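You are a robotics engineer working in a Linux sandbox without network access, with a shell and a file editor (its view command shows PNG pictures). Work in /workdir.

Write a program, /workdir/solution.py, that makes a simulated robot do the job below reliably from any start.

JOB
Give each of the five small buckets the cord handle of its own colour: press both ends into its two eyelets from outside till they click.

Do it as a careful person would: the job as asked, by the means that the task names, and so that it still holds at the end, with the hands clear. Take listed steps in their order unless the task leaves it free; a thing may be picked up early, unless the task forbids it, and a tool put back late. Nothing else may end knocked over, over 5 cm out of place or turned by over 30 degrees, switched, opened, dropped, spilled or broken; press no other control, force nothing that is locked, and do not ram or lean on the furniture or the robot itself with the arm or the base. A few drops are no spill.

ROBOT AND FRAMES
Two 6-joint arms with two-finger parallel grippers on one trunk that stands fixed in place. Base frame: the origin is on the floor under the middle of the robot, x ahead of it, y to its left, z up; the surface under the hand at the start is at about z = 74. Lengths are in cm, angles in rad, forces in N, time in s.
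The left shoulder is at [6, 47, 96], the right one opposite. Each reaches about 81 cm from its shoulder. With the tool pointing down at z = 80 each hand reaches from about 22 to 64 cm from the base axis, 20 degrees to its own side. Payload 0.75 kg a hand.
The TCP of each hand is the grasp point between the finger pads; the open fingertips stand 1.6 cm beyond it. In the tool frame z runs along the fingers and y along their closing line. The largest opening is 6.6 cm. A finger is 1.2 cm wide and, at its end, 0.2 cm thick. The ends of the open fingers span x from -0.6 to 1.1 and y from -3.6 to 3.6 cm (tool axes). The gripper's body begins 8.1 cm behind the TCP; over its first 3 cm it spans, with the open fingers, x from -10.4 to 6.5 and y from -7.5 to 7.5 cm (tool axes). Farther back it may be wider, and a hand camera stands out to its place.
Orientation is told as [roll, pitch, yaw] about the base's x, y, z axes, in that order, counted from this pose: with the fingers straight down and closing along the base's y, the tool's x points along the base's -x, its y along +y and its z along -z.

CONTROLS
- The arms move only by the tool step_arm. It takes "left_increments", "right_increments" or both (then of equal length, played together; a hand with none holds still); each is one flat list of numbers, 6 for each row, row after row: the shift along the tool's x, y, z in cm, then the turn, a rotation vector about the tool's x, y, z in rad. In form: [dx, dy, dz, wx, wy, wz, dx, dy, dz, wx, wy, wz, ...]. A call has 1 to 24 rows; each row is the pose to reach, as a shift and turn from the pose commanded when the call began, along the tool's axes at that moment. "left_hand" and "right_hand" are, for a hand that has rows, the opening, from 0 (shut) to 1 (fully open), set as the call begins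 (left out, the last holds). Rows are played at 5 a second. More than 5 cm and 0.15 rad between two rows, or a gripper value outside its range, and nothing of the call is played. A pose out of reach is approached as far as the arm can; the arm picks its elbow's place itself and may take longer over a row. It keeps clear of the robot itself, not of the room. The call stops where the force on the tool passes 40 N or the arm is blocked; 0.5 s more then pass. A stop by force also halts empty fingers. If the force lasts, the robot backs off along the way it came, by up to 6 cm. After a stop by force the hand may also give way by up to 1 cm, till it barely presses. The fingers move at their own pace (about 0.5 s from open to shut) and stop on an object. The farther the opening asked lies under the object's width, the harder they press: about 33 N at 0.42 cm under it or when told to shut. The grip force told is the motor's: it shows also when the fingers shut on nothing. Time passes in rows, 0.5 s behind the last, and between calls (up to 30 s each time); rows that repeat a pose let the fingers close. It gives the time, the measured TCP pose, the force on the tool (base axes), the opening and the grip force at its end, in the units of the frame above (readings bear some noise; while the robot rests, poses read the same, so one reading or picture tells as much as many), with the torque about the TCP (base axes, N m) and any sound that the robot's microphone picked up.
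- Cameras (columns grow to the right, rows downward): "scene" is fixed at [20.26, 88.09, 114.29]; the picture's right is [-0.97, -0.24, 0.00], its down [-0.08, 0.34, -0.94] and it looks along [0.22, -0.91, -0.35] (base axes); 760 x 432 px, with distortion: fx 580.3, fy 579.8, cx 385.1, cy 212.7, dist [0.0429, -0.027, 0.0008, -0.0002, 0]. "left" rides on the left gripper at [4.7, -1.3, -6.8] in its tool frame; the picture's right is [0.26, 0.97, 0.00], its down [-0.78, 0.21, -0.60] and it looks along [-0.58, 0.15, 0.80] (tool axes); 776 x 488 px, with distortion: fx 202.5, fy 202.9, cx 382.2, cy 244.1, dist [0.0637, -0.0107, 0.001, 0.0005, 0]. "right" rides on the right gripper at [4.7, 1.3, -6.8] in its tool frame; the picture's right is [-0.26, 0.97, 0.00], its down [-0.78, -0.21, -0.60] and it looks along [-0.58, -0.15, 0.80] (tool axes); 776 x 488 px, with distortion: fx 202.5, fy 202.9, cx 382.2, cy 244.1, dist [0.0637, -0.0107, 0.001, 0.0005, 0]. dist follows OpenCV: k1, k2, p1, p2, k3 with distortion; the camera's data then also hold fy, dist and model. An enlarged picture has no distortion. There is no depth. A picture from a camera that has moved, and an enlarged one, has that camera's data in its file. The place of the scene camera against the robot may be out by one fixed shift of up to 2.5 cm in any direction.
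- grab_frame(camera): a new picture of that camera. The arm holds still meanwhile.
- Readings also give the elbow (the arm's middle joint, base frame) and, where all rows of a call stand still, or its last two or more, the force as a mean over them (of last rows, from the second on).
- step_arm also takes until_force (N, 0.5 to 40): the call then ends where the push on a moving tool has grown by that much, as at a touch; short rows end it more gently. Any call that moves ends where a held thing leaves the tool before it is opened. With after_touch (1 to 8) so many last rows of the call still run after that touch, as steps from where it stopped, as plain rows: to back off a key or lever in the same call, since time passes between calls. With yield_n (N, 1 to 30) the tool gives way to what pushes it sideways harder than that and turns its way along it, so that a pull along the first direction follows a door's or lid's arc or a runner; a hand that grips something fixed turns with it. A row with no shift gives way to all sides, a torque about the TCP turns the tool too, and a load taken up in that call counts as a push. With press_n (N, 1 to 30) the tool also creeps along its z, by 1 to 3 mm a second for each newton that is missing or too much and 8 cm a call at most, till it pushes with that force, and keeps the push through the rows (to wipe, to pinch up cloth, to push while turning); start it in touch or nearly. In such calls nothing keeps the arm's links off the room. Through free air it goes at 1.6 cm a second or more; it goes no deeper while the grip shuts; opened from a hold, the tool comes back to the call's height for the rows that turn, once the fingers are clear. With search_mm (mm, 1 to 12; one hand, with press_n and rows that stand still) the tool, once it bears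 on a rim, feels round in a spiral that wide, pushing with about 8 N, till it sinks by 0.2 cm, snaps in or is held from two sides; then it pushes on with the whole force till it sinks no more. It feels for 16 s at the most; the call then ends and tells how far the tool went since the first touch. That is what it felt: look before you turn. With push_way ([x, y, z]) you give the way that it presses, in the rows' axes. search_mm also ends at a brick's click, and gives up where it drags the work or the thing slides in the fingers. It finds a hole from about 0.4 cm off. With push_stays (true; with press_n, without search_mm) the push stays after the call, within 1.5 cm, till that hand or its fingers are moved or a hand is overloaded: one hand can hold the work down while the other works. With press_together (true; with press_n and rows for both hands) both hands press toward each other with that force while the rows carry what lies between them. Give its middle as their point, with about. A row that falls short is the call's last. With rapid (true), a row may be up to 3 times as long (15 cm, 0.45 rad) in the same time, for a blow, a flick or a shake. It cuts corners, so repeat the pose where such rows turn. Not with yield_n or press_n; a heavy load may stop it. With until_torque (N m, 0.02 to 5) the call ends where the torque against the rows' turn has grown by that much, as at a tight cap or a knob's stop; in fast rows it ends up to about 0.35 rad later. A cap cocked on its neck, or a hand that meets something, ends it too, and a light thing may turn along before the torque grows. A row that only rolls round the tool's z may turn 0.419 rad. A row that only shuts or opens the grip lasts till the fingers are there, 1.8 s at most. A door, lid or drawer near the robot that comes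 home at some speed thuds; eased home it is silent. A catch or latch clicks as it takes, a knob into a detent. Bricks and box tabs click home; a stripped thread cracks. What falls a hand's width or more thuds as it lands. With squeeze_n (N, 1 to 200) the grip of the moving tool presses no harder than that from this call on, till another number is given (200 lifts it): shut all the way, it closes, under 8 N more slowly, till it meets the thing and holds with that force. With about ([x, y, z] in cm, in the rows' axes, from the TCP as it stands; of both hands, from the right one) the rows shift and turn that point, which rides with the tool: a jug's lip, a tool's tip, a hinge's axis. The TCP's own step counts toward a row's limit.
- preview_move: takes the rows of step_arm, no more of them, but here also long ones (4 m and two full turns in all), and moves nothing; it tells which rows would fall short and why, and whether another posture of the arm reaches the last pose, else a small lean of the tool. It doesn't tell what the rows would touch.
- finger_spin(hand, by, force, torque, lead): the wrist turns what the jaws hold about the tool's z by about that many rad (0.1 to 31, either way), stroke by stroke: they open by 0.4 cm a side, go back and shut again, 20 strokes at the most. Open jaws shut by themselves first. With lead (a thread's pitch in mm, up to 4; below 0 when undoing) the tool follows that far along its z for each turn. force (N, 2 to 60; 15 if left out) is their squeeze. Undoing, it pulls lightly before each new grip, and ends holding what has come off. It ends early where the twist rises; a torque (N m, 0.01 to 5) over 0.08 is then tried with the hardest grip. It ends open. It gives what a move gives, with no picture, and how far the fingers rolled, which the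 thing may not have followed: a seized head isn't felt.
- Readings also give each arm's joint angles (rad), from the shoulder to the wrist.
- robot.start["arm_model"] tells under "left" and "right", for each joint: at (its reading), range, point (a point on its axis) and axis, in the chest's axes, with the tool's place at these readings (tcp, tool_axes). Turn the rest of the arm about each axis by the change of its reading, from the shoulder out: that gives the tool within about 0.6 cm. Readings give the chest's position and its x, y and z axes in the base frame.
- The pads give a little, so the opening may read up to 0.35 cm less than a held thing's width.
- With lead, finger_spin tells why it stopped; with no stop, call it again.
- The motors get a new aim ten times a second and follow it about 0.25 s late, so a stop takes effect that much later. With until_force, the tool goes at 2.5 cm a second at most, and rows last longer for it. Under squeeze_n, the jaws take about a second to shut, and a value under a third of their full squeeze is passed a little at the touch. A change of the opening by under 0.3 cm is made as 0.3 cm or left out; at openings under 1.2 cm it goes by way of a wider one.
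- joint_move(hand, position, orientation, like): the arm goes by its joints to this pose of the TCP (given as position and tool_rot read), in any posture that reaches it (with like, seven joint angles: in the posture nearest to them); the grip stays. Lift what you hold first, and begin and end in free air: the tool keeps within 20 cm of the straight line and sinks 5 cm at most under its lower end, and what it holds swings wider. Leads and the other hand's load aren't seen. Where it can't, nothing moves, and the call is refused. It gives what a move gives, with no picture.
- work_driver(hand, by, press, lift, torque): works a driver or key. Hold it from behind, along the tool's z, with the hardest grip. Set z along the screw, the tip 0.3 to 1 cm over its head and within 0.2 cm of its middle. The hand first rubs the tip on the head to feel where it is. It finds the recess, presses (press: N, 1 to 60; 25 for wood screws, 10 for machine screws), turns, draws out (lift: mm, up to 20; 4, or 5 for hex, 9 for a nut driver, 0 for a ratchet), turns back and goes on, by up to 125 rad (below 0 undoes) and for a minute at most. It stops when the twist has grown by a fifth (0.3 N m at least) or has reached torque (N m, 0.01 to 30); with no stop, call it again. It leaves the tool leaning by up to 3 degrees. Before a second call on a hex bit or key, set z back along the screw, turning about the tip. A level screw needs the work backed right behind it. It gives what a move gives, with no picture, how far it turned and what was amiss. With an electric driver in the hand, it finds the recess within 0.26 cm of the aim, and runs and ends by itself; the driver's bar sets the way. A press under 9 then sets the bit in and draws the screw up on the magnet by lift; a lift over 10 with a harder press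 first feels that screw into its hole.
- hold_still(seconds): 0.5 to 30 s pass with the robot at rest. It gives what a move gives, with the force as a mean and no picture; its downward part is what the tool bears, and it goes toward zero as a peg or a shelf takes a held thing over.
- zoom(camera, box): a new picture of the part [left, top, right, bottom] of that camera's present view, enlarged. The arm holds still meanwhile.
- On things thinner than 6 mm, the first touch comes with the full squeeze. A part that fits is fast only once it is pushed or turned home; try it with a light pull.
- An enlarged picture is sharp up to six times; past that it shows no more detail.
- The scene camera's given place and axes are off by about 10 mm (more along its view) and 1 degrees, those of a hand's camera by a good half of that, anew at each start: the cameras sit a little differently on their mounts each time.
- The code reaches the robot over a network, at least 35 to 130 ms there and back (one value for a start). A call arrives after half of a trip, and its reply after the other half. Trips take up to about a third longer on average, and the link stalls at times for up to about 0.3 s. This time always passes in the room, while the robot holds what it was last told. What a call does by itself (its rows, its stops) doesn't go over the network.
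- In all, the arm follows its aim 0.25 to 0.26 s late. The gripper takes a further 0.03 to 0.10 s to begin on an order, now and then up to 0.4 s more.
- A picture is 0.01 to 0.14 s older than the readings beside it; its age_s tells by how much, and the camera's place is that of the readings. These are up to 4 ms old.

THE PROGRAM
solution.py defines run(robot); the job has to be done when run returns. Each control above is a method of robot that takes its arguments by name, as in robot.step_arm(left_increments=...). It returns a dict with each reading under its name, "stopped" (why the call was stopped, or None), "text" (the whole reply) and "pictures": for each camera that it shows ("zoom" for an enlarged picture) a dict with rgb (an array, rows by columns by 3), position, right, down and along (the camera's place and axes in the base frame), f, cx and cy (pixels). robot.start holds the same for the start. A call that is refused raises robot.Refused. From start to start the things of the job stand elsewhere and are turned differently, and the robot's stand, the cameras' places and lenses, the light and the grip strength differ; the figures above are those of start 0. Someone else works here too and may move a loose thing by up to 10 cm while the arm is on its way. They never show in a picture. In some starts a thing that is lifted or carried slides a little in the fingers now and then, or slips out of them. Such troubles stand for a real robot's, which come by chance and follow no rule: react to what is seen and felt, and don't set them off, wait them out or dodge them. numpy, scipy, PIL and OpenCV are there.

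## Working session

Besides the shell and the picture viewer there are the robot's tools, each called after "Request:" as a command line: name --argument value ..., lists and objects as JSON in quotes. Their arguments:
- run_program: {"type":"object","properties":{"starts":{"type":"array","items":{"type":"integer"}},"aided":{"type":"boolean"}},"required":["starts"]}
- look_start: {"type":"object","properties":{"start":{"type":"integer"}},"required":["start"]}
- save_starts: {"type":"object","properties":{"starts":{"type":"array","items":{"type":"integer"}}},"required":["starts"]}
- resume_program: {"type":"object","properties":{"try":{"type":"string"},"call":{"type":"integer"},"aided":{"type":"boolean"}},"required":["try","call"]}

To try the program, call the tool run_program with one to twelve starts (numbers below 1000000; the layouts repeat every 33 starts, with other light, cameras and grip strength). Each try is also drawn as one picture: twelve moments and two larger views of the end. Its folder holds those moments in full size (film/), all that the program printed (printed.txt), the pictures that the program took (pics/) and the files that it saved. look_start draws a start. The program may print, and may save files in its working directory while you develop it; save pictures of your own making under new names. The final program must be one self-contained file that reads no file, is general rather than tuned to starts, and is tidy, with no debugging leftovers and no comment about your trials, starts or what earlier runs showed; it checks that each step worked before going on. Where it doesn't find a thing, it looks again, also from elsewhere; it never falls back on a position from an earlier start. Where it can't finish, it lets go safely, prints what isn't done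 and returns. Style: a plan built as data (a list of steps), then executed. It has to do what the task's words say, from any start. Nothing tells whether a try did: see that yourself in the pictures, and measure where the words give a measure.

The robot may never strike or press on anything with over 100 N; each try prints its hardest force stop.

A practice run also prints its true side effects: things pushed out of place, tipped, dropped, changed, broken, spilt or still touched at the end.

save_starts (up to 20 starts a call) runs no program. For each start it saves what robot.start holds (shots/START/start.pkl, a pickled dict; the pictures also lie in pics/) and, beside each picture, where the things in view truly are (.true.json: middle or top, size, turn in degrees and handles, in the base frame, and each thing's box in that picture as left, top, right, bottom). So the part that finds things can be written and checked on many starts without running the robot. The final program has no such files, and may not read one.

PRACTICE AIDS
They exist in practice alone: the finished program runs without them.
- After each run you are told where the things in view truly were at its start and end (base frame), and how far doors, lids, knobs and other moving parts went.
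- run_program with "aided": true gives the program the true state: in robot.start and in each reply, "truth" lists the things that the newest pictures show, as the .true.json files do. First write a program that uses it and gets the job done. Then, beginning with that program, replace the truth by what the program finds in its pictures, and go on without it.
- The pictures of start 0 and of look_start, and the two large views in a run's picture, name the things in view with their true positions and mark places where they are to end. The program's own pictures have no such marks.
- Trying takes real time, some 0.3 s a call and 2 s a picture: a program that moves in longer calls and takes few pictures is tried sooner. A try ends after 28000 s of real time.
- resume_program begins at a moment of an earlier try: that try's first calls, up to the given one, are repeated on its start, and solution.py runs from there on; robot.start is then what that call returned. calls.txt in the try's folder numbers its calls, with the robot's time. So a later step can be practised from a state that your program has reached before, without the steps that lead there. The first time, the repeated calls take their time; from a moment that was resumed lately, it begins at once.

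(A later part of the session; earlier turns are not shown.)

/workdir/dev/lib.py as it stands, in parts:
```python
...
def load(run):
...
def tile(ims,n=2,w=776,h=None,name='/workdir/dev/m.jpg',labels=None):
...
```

View /workdir/runs/050_start263/film.png

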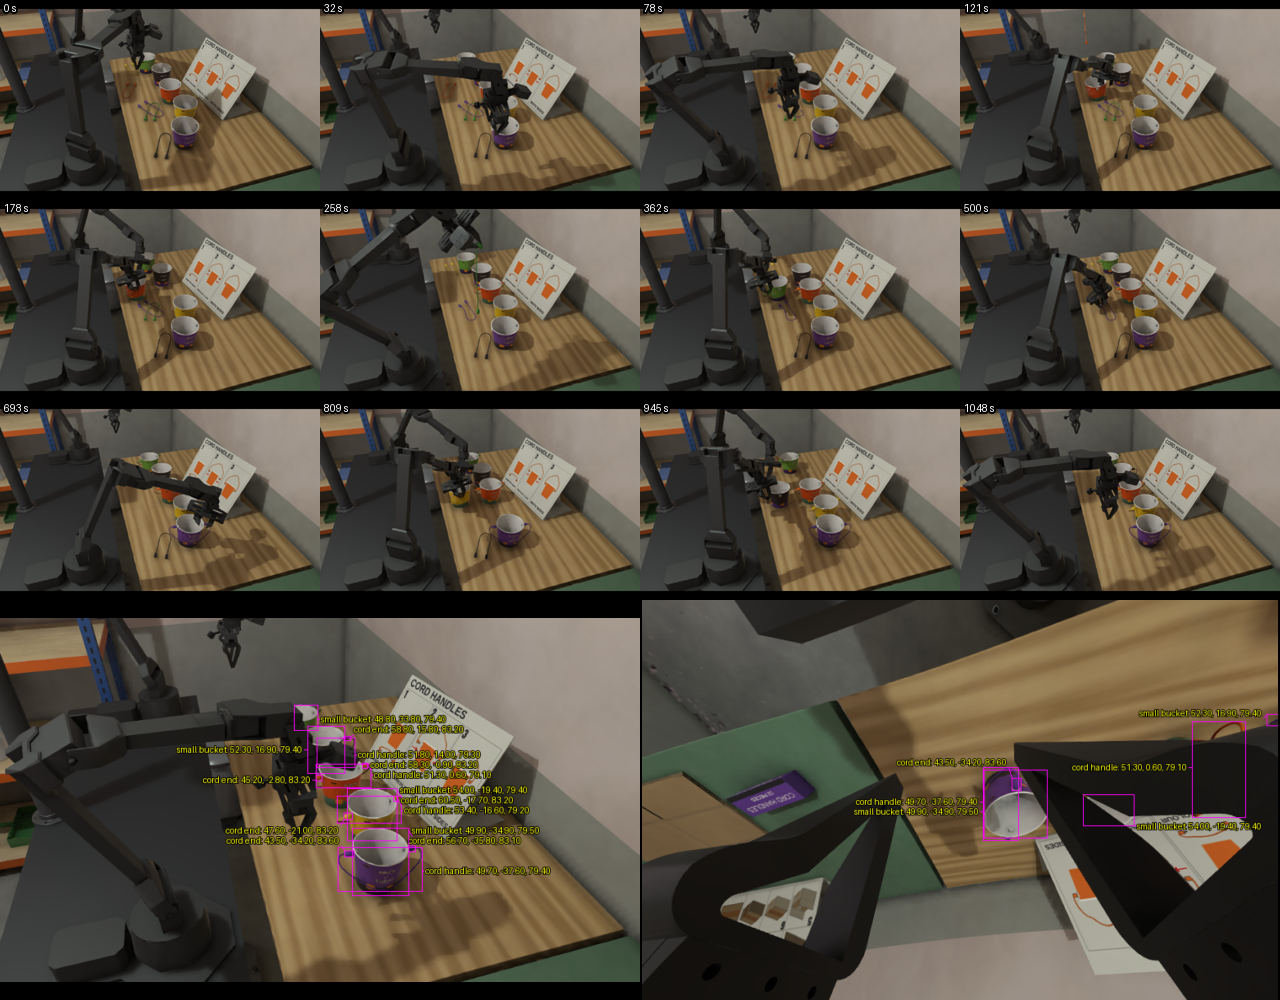

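```bash
cd /workdir && tail -22 runs/050_start263/calls.txt; sed -n 1560,1930p solution.py
```

```text
701 1011.5 s step_arm
702 1011.5 s grab_frame
703 1013.7 s step_arm
704 1013.8 s grab_frame
705 1016.7 s step_arm
706 1020.5 s step_arm
707 1020.5 s zoom
708 1023.6 s step_arm
709 1024.7 s step_arm
710 1024.8 s grab_frame
711 1027.2 s step_arm
712 1028.8 s step_arm
713 1030.5 s step_arm
714 1034.1 s step_arm
715 1037.1 s step_arm
716 1038.8 s step_arm
717 1040.4 s step_arm
718 1041.8 s step_arm
719 1042.9 s step_arm
720 1045.4 s step_arm
721 1045.4 s zoom
722 1048.2 s step_arm
    return view


def sight_eyelets(arms, eyes, search, least=0.35):
    """Renews the pose of the open eyelet that each hand expects. Returns the hands that see none."""
    blind = []
    for arm in arms:
        view = eyelet_view(arm, eyes[arm][0], 3.0 + 1.8 * search)
        slack = (0.3 * min(search, 2) + 0.05,) * 3 + (0.05 if search > 2 else 0.003, 0.02 + 0.06 * search)
        place, axes, edges = fit_eyelet(view, *eyes[arm], search, slack)
        if edges >= 15 and eyelet_score(view, place[None], axes)[0] > least:
            too_near = 0.02 * max(np.linalg.norm(place - view.place) - 12, 0)
            eyes[arm] = place + too_near * unit(place - view.place), axes_along(axes[:, 0])
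        else:
            blind.append(arm)
    return blind


def pin_pose(arm, eye, roll, offset=(0, 0, 0)):
    """The tool's pose with its pin in line with an eyelet, at some offset in the eyelet's axes."""
    place, axes = eye
    rot = plug_grasp(place, -axes, np.clip(arm.plug.slope, 0.0, 0.45), roll)[1]
    return place + axes @ offset - rot @ arm.plug.tip, rot


def come_round(arms, eyes, roll, back, height):
    """Takes each loose pin to the robot's side of its eyelet, so that the cord hangs clear of the bucket.

    A hand that moves alone goes to the side that it leans to, or its body would meet the other's.
    """
    if len(arms) == 1 and arms[0].sign * roll < 0:
        back = -3.0 * (height > 5)
    offsets = {arm: [-PIN_LENGTH, 0, max(2 * (height - 8), 0.25)] if arm.plug.seated else [1.4, arm.sign * back, height] for arm in arms}
    arms[0].rig.go({arm: pin_pose(arm, eyes[arm], roll, offsets[arm]) for arm in arms}, pace=2.0)
    check_grips(arms[0].rig)


def follow_bucket(scene, bucket, eyes):
    """Notes where the bucket has got to, which must still suit both hands."""
    if not bucket.seated:
        (left, left_axes), (right, right_axes) = (eyes[arm] for arm in scene.rig.arms)
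        bucket.stands_at((left + right) / 2)
        bucket.angle = bearing(left_axes[:, 0] - right_axes[:, 0])
        if not stands_ready(scene, bucket):
            raise Trouble(f"the {bucket.colour} bucket has slid from its place")


def find_eyelets(scene, bucket, eyes):
    """Each hand looks for its eyelet over the edge of its fingers; the one tells where the other must be."""
    blind = arms = scene.rig.loose_holders()
    for height, search in ((8.0, 2.4), (11.0, 4.0)):
        if blind:
            come_round(arms, eyes, bucket.roll, 7.0, height)
            blind = sight_eyelets(blind, eyes, search, 0.5)
        if len(blind) == 1 and len(arms) == 2:
            place, axes = eyes[blind[0].other]
            eyes[blind[0]] = place - 2 * EYE_OUT * axes[:, 0], axes * [-1, -1, 1]
        follow_bucket(scene, bucket, eyes)
    if blind:
        bucket.allowance = None
        raise Trouble(f"an eyelet of the {bucket.colour} bucket was not found")
    come_round(arms, eyes, bucket.roll, 6.5, 1.5)


def before(eye, gap):
    """The place to aim a pin at; it is a hair above the eyelet's middle, as the hand sinks when it pushes."""
    return eye[0] + eye[1] @ [gap, 0, 0.04]


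def pin_offset(arm, eye, gap=0.0, aside=0.0):
    return (arm.at(arm.plug.tip + aside * arm.peep) - before(eye, gap)) @ eye[1]


def line_up(scene, bucket, eyes):
    """Brings the loose pins to where they go in straight while the shoulders rest. Returns the hands that see no eyelet from there."""
    arms, goals = scene.rig.loose_holders(), {}
    for _ in range(2):
        for arm in arms:
            place, rot = pin_pose(arm, eyes[arm], bucket.roll)
            goals[arm] = arm.shifted(arm.reach(place, rot), arm.plug.tip, 1.4 * eyes[arm][1][:, 0] - rot @ arm.peep, Arm.WITHOUT_SHOULDER)
        scene.rig.drive(goals, pace=1.0, least=5)
        blind = sight_eyelets(arms, eyes, 1.2, 0.58)
        follow_bucket(scene, bucket, eyes)
        if blind or all(np.linalg.norm(pin_offset(arm, eyes[arm], 1.4, 1)) < 0.5 for arm in arms):
            break
    return blind


def aim_pins(rig, eyes):
    """Brings each loose pin close before its hole, with a last look on the way."""
    arms = rig.loose_holders()
    for arm in arms:
        measure_plug(arm)
        if arm.plug.fault > 1.2:
            raise Trouble(f"the plug has shifted in the {arm.side} hand")
    for gap, aside in [(1.1, 1), (0.85, 1), (0.45, 0)] + [(0.25 if len(arms) == 2 else 0.15, 0)] * 5:
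        astray = [arm for arm in arms if (np.abs(pin_offset(arm, eyes[arm], gap, aside)) > [0.1, 0.07, 0.07]).any()]
        if astray:
            rig.nudge({arm: (arm.plug.tip + aside * arm.peep, before(eyes[arm], gap)) for arm in astray})
        if gap == 0.85:
            sight_eyelets(arms, eyes, 0.3)


def enter_holes(rig, eyes):
    """Sets the loose pins in; two go in at one stroke, or they would fling the light bucket aside.

    Tells by how much each pin misses, as far as the cameras can see it.
    """
    arms, routes, misses = rig.loose_holders(), {}, []
    for arm in arms:
        way = arm.shifted(arm.joints, arm.plug.tip, before(eyes[arm], -0.35) - arm.at(arm.plug.tip), Arm.WITHOUT_SHOULDER) - arm.joints
        start = arm.joints + arm.trim + arm.lead(arm.joints, 0.8 * np.tanh(way / 0.003))
        routes[arm] = [arm.chain(start + part * way)[:2] for part in ((1.8, 1, 1) if len(arms) == 2 else (0.2, 0.5, 0.8, 1.2))]
    rig.play(routes)
    for arm in arms:
        tip = arm.at(arm.plug.tip)
        distance, score, shown = find_washer(eyelet_view(arm, tip, 4.0), tip, eyes[arm][1], 1.3)
        if score > 8 or shown > 14:
            misses.append(distance if score > 8 else np.inf)
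    return misses


def spread(rig, eyes):
    """How far the two pins together stand before their eyelets; it is negative once they are in."""
    return sum(pin_offset(arm, eyes[arm])[0] for arm in rig.arms)


def squeeze(rig, eyes, forces, enough):
    """Presses the plugs toward each other with growing force till that is enough, then eases off."""
    base = {arm: arm.inverse(*arm.aim) for arm in rig.arms}
    lean = {arm: -arm.GIVE * (eyes[arm][1][:, 0] @ arm.jacobian(arm.joints, arm.plug.tip)[:3]) for arm in rig.arms}
    for step, force in zip(np.diff([0, *forces]), forces):
        rig.play({arm: arm.route(base[arm] + force * lean[arm], max(3, step // 2)) for arm in rig.arms})
        if enough() or spread(rig, eyes) < -2.2:
            break
    rig.play({arm: arm.route(base[arm] + 5 * lean[arm], 4) for arm in rig.arms})


def back_off(rig, eyes, distance):
    """Draws the loose plugs back by this much in all. Tells how far they gave."""
    arms, was = rig.loose_holders(), spread(rig, eyes)
    rig.nudge({arm: (arm.plug.tip, arm.at(arm.plug.tip) + eyes[arm][1] @ [distance / len(arms), 0, 0.05]) for arm in arms}, rows=5)
    return spread(rig, eyes) - was


def tell_seated(scene, bucket, eyes):
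    """Finds out which one of the two plugs has gone home: it has an eyelet round it, while the other faces an open one."""
    def ringed(arm):
        face = arm.at(arm.plug.place)
        _, score, shown = find_washer(eyelet_view(arm, face, 4.0), face, eyes[arm][1], 0.3)
        return score - 0.5 * shown

    likely, bucket.seated = max(scene.rig.arms, key=ringed), 1
    for fast in (likely, likely.other, likely):
        fast.plug.seated, fast.other.plug.seated, bucket.angle = True, False, bearing(eyes[fast][1][:, 0])
        if not line_up(scene, bucket, eyes):
            break
    eyes[fast] = fast.at(fast.plug.place), eyes[fast][1]


def press_once(rig, bucket, eyes):
    """One go at the holes. Plugs count as home when they have clicked, stayed in under a light pull and been pressed tight again."""
    arms, rig.clicks = rig.loose_holders(), 0
    misses = enter_holes(rig, eyes)
    beside = [miss for miss in misses if miss > 0.19]
    if rig.clicks or not beside or len(beside) < len(misses) and beside[0] < 0.7:
        squeeze(rig, eyes, PRESS_FORCES[:5 + bucket.squeezes], lambda: rig.clicks >= max(len(arms) - len(beside), 1))
        bucket.squeezes += bool(misses and not rig.clicks)
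    tight = spread(rig, eyes)
    if rig.clicks >= len(arms) and back_off(rig, eyes, 0.7) < 0.42:
        squeeze(rig, eyes, PRESS_FORCES[3:], lambda: spread(rig, eyes) < tight + 0.04)
        bucket.seated = 2
    elif rig.clicks:
        back_off(rig, eyes, 1.6)
        for arm in arms:
            eyes[arm] = arm.at(arm.plug.tip) - 1.4 * eyes[arm][1][:, 0], eyes[arm][1]
    else:
        back_off(rig, eyes, 1.6 * len(arms))


def press_ends_in(scene, bucket):
    """Presses the plugs into the eyelets from outside; each hand holds the bucket against the other's push."""
    rig = scene.rig
    if bucket.seated == 2:
        return
    loose = rig.loose_holders()[0]
    spot = bucket.seated and plan_work_spot(scene, bucket, [loose.sign * WORK_ROLL])
    if spot:
        bucket.place, bucket.angle, bucket.roll = spot[1], spot[2] - np.pi * (loose is rig.left), spot[3]
    eyes = {arm: bucket.eyelet([0, arm.sign, 0]) for arm in rig.arms}
    come_round(rig.arms, eyes, bucket.roll, 6.0, 15.0)
    if bucket.seated:
        come_round(rig.arms, eyes, bucket.roll, 7.0, 8.0)
    for attempt in range(10):
        if not attempt or line_up(scene, bucket, eyes):
            find_eyelets(scene, bucket, eyes)
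            line_up(scene, bucket, eyes)
        aim_pins(rig, eyes)
        try:
            press_once(rig, bucket, eyes)
        except Trouble:  # the clicks of a press that is cut short count for the plugs that are still held
            for arm in sorted(rig.loose_holders(), key=lambda arm: -arm.width)[:rig.clicks]:
                arm.plug.seated, bucket.seated = True, bucket.seated + 1
            raise
        if bucket.seated == 2:
            return
        if rig.clicks and not bucket.seated:
            tell_seated(scene, bucket, eyes)
        check_grips(rig)
    raise Trouble(f"the {bucket.colour} cord's pins keep missing the holes")


def release_ends(scene, bucket):
    """Opens the fingers and draws the hands away from the plugs."""
    rig = scene.rig
    arms = rig.holders()
    for arm in arms:
        arm.plug = None
    if arms:
        rig.play({arm: [arm.aim] * 4 for arm in arms}, PLUG_OPENING)
        rig.go({arm: (arm.at([1.0, 0, -5]), arm.pose[1]) for arm in arms}, pace=1.5)
        rig.go({arm: (arm.at([6.0, 0, -7]), arm.pose[1]) for arm in arms})


def move_to_rest(scene, bucket):
    """Carries a bucket as near to its home as the cords that still lie about allow."""
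    spot = plan_rest_spot(scene, bucket)
    swing = (bucket.home[1] - bucket.angle) % np.pi if bucket.home else 0.0
    swings = {way + extra: 8 * abs(extra) + abs(wrap(bucket.turned + way)) for way in (swing, swing - np.pi) for extra in (0, -0.4, 0.4)}
    plan = spot and plan_carry(scene, bucket, scene.rig.arms, spot[1], swings)
    if plan:
        plan[1].other.park()
        sight_bucket(scene, bucket, plan[1])
        bucket.home = bucket.home or (bucket.place, bucket.angle)
        plan = plan_carry(scene, bucket, [plan[1]], spot[1], swings)
    if not plan:
        raise Trouble(f"the {bucket.colour} bucket cannot be put aside")
    carry(bucket, *plan[1:])
    sight_bucket(scene, bucket, plan[1])


def make_room(scene, bucket):
    """Moves a bucket aside if it keeps the hands from both ends of this one's cord."""
    plan = plan_pick(scene, bucket)
    if not bucket.ends or plan and plan[0] < 30:
        return
    near = [other for other in scene.standing() if min(np.linalg.norm(other.place - place) for place, _ in bucket.ends) < 22]
    spots = {other: plan_rest_spot(scene, other) for other in near}
    choice = cheapest((spot[0], other) for other, spot in spots.items() if spot)
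    if choice and choice[0] < pick_costs(scene) - 5:
        move_to_rest(scene, choice[1])


def put_back(scene, bucket):
    """Returns a bucket that was moved to where it stood, turned as it was."""
    if bucket.home and (np.linalg.norm(bucket.place - bucket.home[0]) > 4.2 or abs(np.sin(bucket.angle - bucket.home[1])) > 0.45):
        scene.look_again(CORD_VIEWS)
        move_to_rest(scene, bucket)


def lay_down(scene, bucket):
    """Lowers what the hands hold to a free part of the table, and lets go."""
    rig = scene.rig
    if len(rig.holders()) == 2:
        leave_end_hanging(rig.loose_holders()[0])
    for arm in rig.holders():
        arm.other.park()
        arm.park()
        places = plan_grid((scene.near + 6, 8), (42, 36), 1.0, RIM_Z).reshape(-1, 3) * [1, arm.sign, 1]
        centre = places[standing_costs(scene, bucket if arm.plug.seated else None, places).argmin()]
        rot = facing(-arm.sign * np.pi / 2, SLOPE)
        if arm.plug.seated:
            bucket.place, bucket.angle = centre, arm.sign * np.pi / 2
        for aside, height in ((7.3, 22), (7.3, 0.2)) if arm.plug.seated else ((0, 22), (5, -8)):
            arm.go(centre + [0, arm.sign * aside, height], rot, pace=2.0)
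    release_ends(scene, bucket)


def recover(scene, bucket):
    """Brings the hands into a known state after a trouble, and looks at the table again."""
    rig = scene.rig
    rig.wait(0.5)
    for arm in rig.arms:
        if arm.load is not None:
            set_down(arm)
        if arm.width < (0.75 if arm.plug else 2.0):
            let_go(arm)
    if bucket.seated == 2 or bucket.seated and rig.holders() == rig.loose_holders():
        release_ends(scene, bucket)
    if len(rig.holders()) == 2:
        hold_abreast(rig)
    else:
        bucket.taken = bool(rig.holders() or bucket.seated)
        for arm in rig.free_arms() + rig.holders():
            arm.park()
        scene.look_again(varied(BUCKET_VIEWS + CORD_VIEWS + (SIDE_VIEWS if bucket.troubles > 1 else []), bucket.troubles))


# ---- The plan ----

STEPS = [make_room, pick_cord, bring_bucket, take_both_ends, press_ends_in, release_ends, put_back]
MAY_WAIT = [make_room, pick_cord, bring_bucket, put_back]  # these get easier as the other cords leave the table
MOST_TROUBLES = 9


def make_plan(scene):
    """All steps for each bucket, beginning with the cords that are easiest to get at; buckets that stood aside go home last."""
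    def difficulty(bucket):
        plan = plan_pick(scene, bucket)
        return plan[0] + 0.2 * abs(plan[2][0][1]) if plan else np.inf

    buckets = sorted(scene.buckets, key=difficulty)
    return [(step, bucket) for bucket in buckets for step in STEPS] + [(put_back, bucket) for bucket in buckets]


def mend_plan(scene, plan, bucket):
    """The plan after a trouble: this bucket's steps again, at once or after the others', or none if it is given up."""
    def own(*steps):
        return [(step, bucket) for step in steps]

    others, holding, failed = [entry for entry in plan if entry[1] is not bucket], scene.rig.holders(), bucket.failed_steps[-1]
    if bucket.troubles > MOST_TROUBLES + 2:
        return [] if holding else others
    if bucket.troubles > MOST_TROUBLES:
        return own(recover, lay_down, put_back) + others
    first = own(recover)
    if holding and not bucket.seated and bucket.troubles % 4 == 0:
        first, holding = own(recover, lay_down, recover), []
    if holding or failed not in MAY_WAIT or bucket.failed_steps.count(failed) < 2:
        return first + own(*STEPS) + others
    if failed is not put_back:
        first += own(put_back)
    return first + others + own(*STEPS) + [(put_back, other) for other in scene.buckets]


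def execute(scene, plan):
    while plan:
        step, bucket = plan.pop(0)
        try:
            step(scene, bucket)
        except scene.rig.mishaps as trouble:
            print(f"Setback with the {bucket.colour} handle in {step.__name__}: {trouble}")
            bucket.failed_steps.append(step)
            plan = mend_plan(scene, plan, bucket)


def wind_up(scene):
    """Lets go, takes both hands clear and tells what is not done."""
    for arm in scene.rig.arms:
        with suppress(*scene.rig.mishaps):
            if arm.plug or arm.load:
                let_go(arm)
            arm.park()
    for bucket in scene.buckets:
        if bucket.seated < 2:
            print(f"Not done: the {bucket.colour} bucket's handle has {bucket.seated} of its 2 ends in.")


def run(robot):
    cv2.setNumThreads(1)
    scene = Scene(Rig(robot))
    for attempt in range(3):
        with suppress(*scene.rig.mishaps):
            scene.survey(attempt)
            execute(scene, make_plan(scene))
            break
    wind_up(scene)
```

```bash
cd /workdir/dev && cat > pic3.py <<'EOF'
from lib import *
# pic3.py width run...   the picture after each put-back (a zoom after a long row of moves, which follows a grab of the wall)
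w=int(sys.argv[1]); Q=[];L=[]; n=int(os.environ.get('N',6))
for run in sys.argv[2:]:
    run=sorted(glob.glob('/workdir/runs/'+run))[0]
    fs=sorted(glob.glob(run+'/pics/*.png'),key=lambda f:int(os.path.basename(f).split('_')[0]))
    allc=[l.split() for l in open(run+'/calls.txt')]
    calls=[c for c in allc if c[3] in('zoom','grab_frame')]
    fs=fs[len(fs)-len(calls):]
    got=[]
    for k,(f,c) in enumerate(zip(fs,calls)):
        if k and c[3]=='zoom' and calls[k-1][3]=='grab_frame' and int(c[0])-int(calls[k-1][0])>=8:
            j=json.load(open(f[:-3]+'json'))
            p=np.array(j['position']);a=np.array(j['along']); im=cv2.imread(f)
            d=a+np.array(j['right'])*(im.shape[1]/2-j['cx'])/j['f']+np.array(j['down'])*(im.shape[0]/2-j['cy'])/j['f']
            hit=p+d*(84-p[2])/d[2]
            got.append((im[...,::-1],f"{run[-3:]} {c[0]} {np.round(hit[:2])}",hit))
    got=[g for g in got if g[2][0]>43 or abs(g[2][1])>16][-n:]
    while len(got)<n: got.append((np.zeros_like(got[0][0]),'',None))
    Q+=[g[0] for g in got];L+=[g[1] for g in got]
tile(Q,n,w,labels=L)
EOF
OMP_NUM_THREADS=1 python3 pic3.py 280 050_start261 050_start262 050_start263 050_start266 050_start267
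```

```text
(no output)
```

View /workdir/dev/m.jpg

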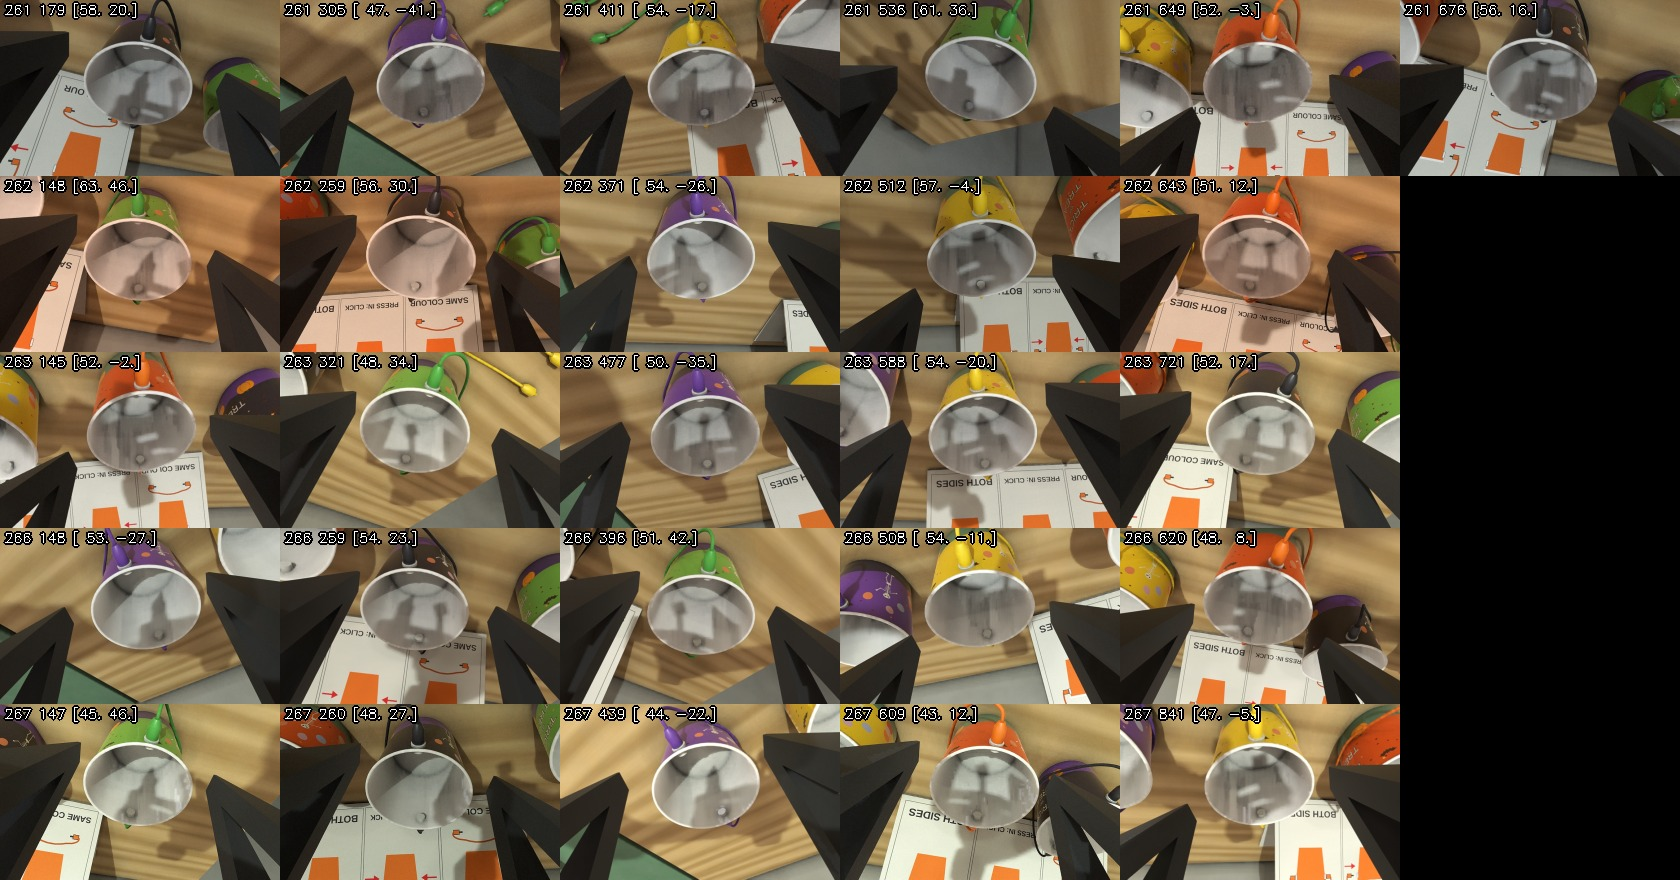

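```bash
cd /workdir/dev && OMP_NUM_THREADS=1 python3 pic3.py 230 050_start259 050_start260 050_start264 050_start265 050_start268 050_start269 050_start270
```

```text
(no output)
```

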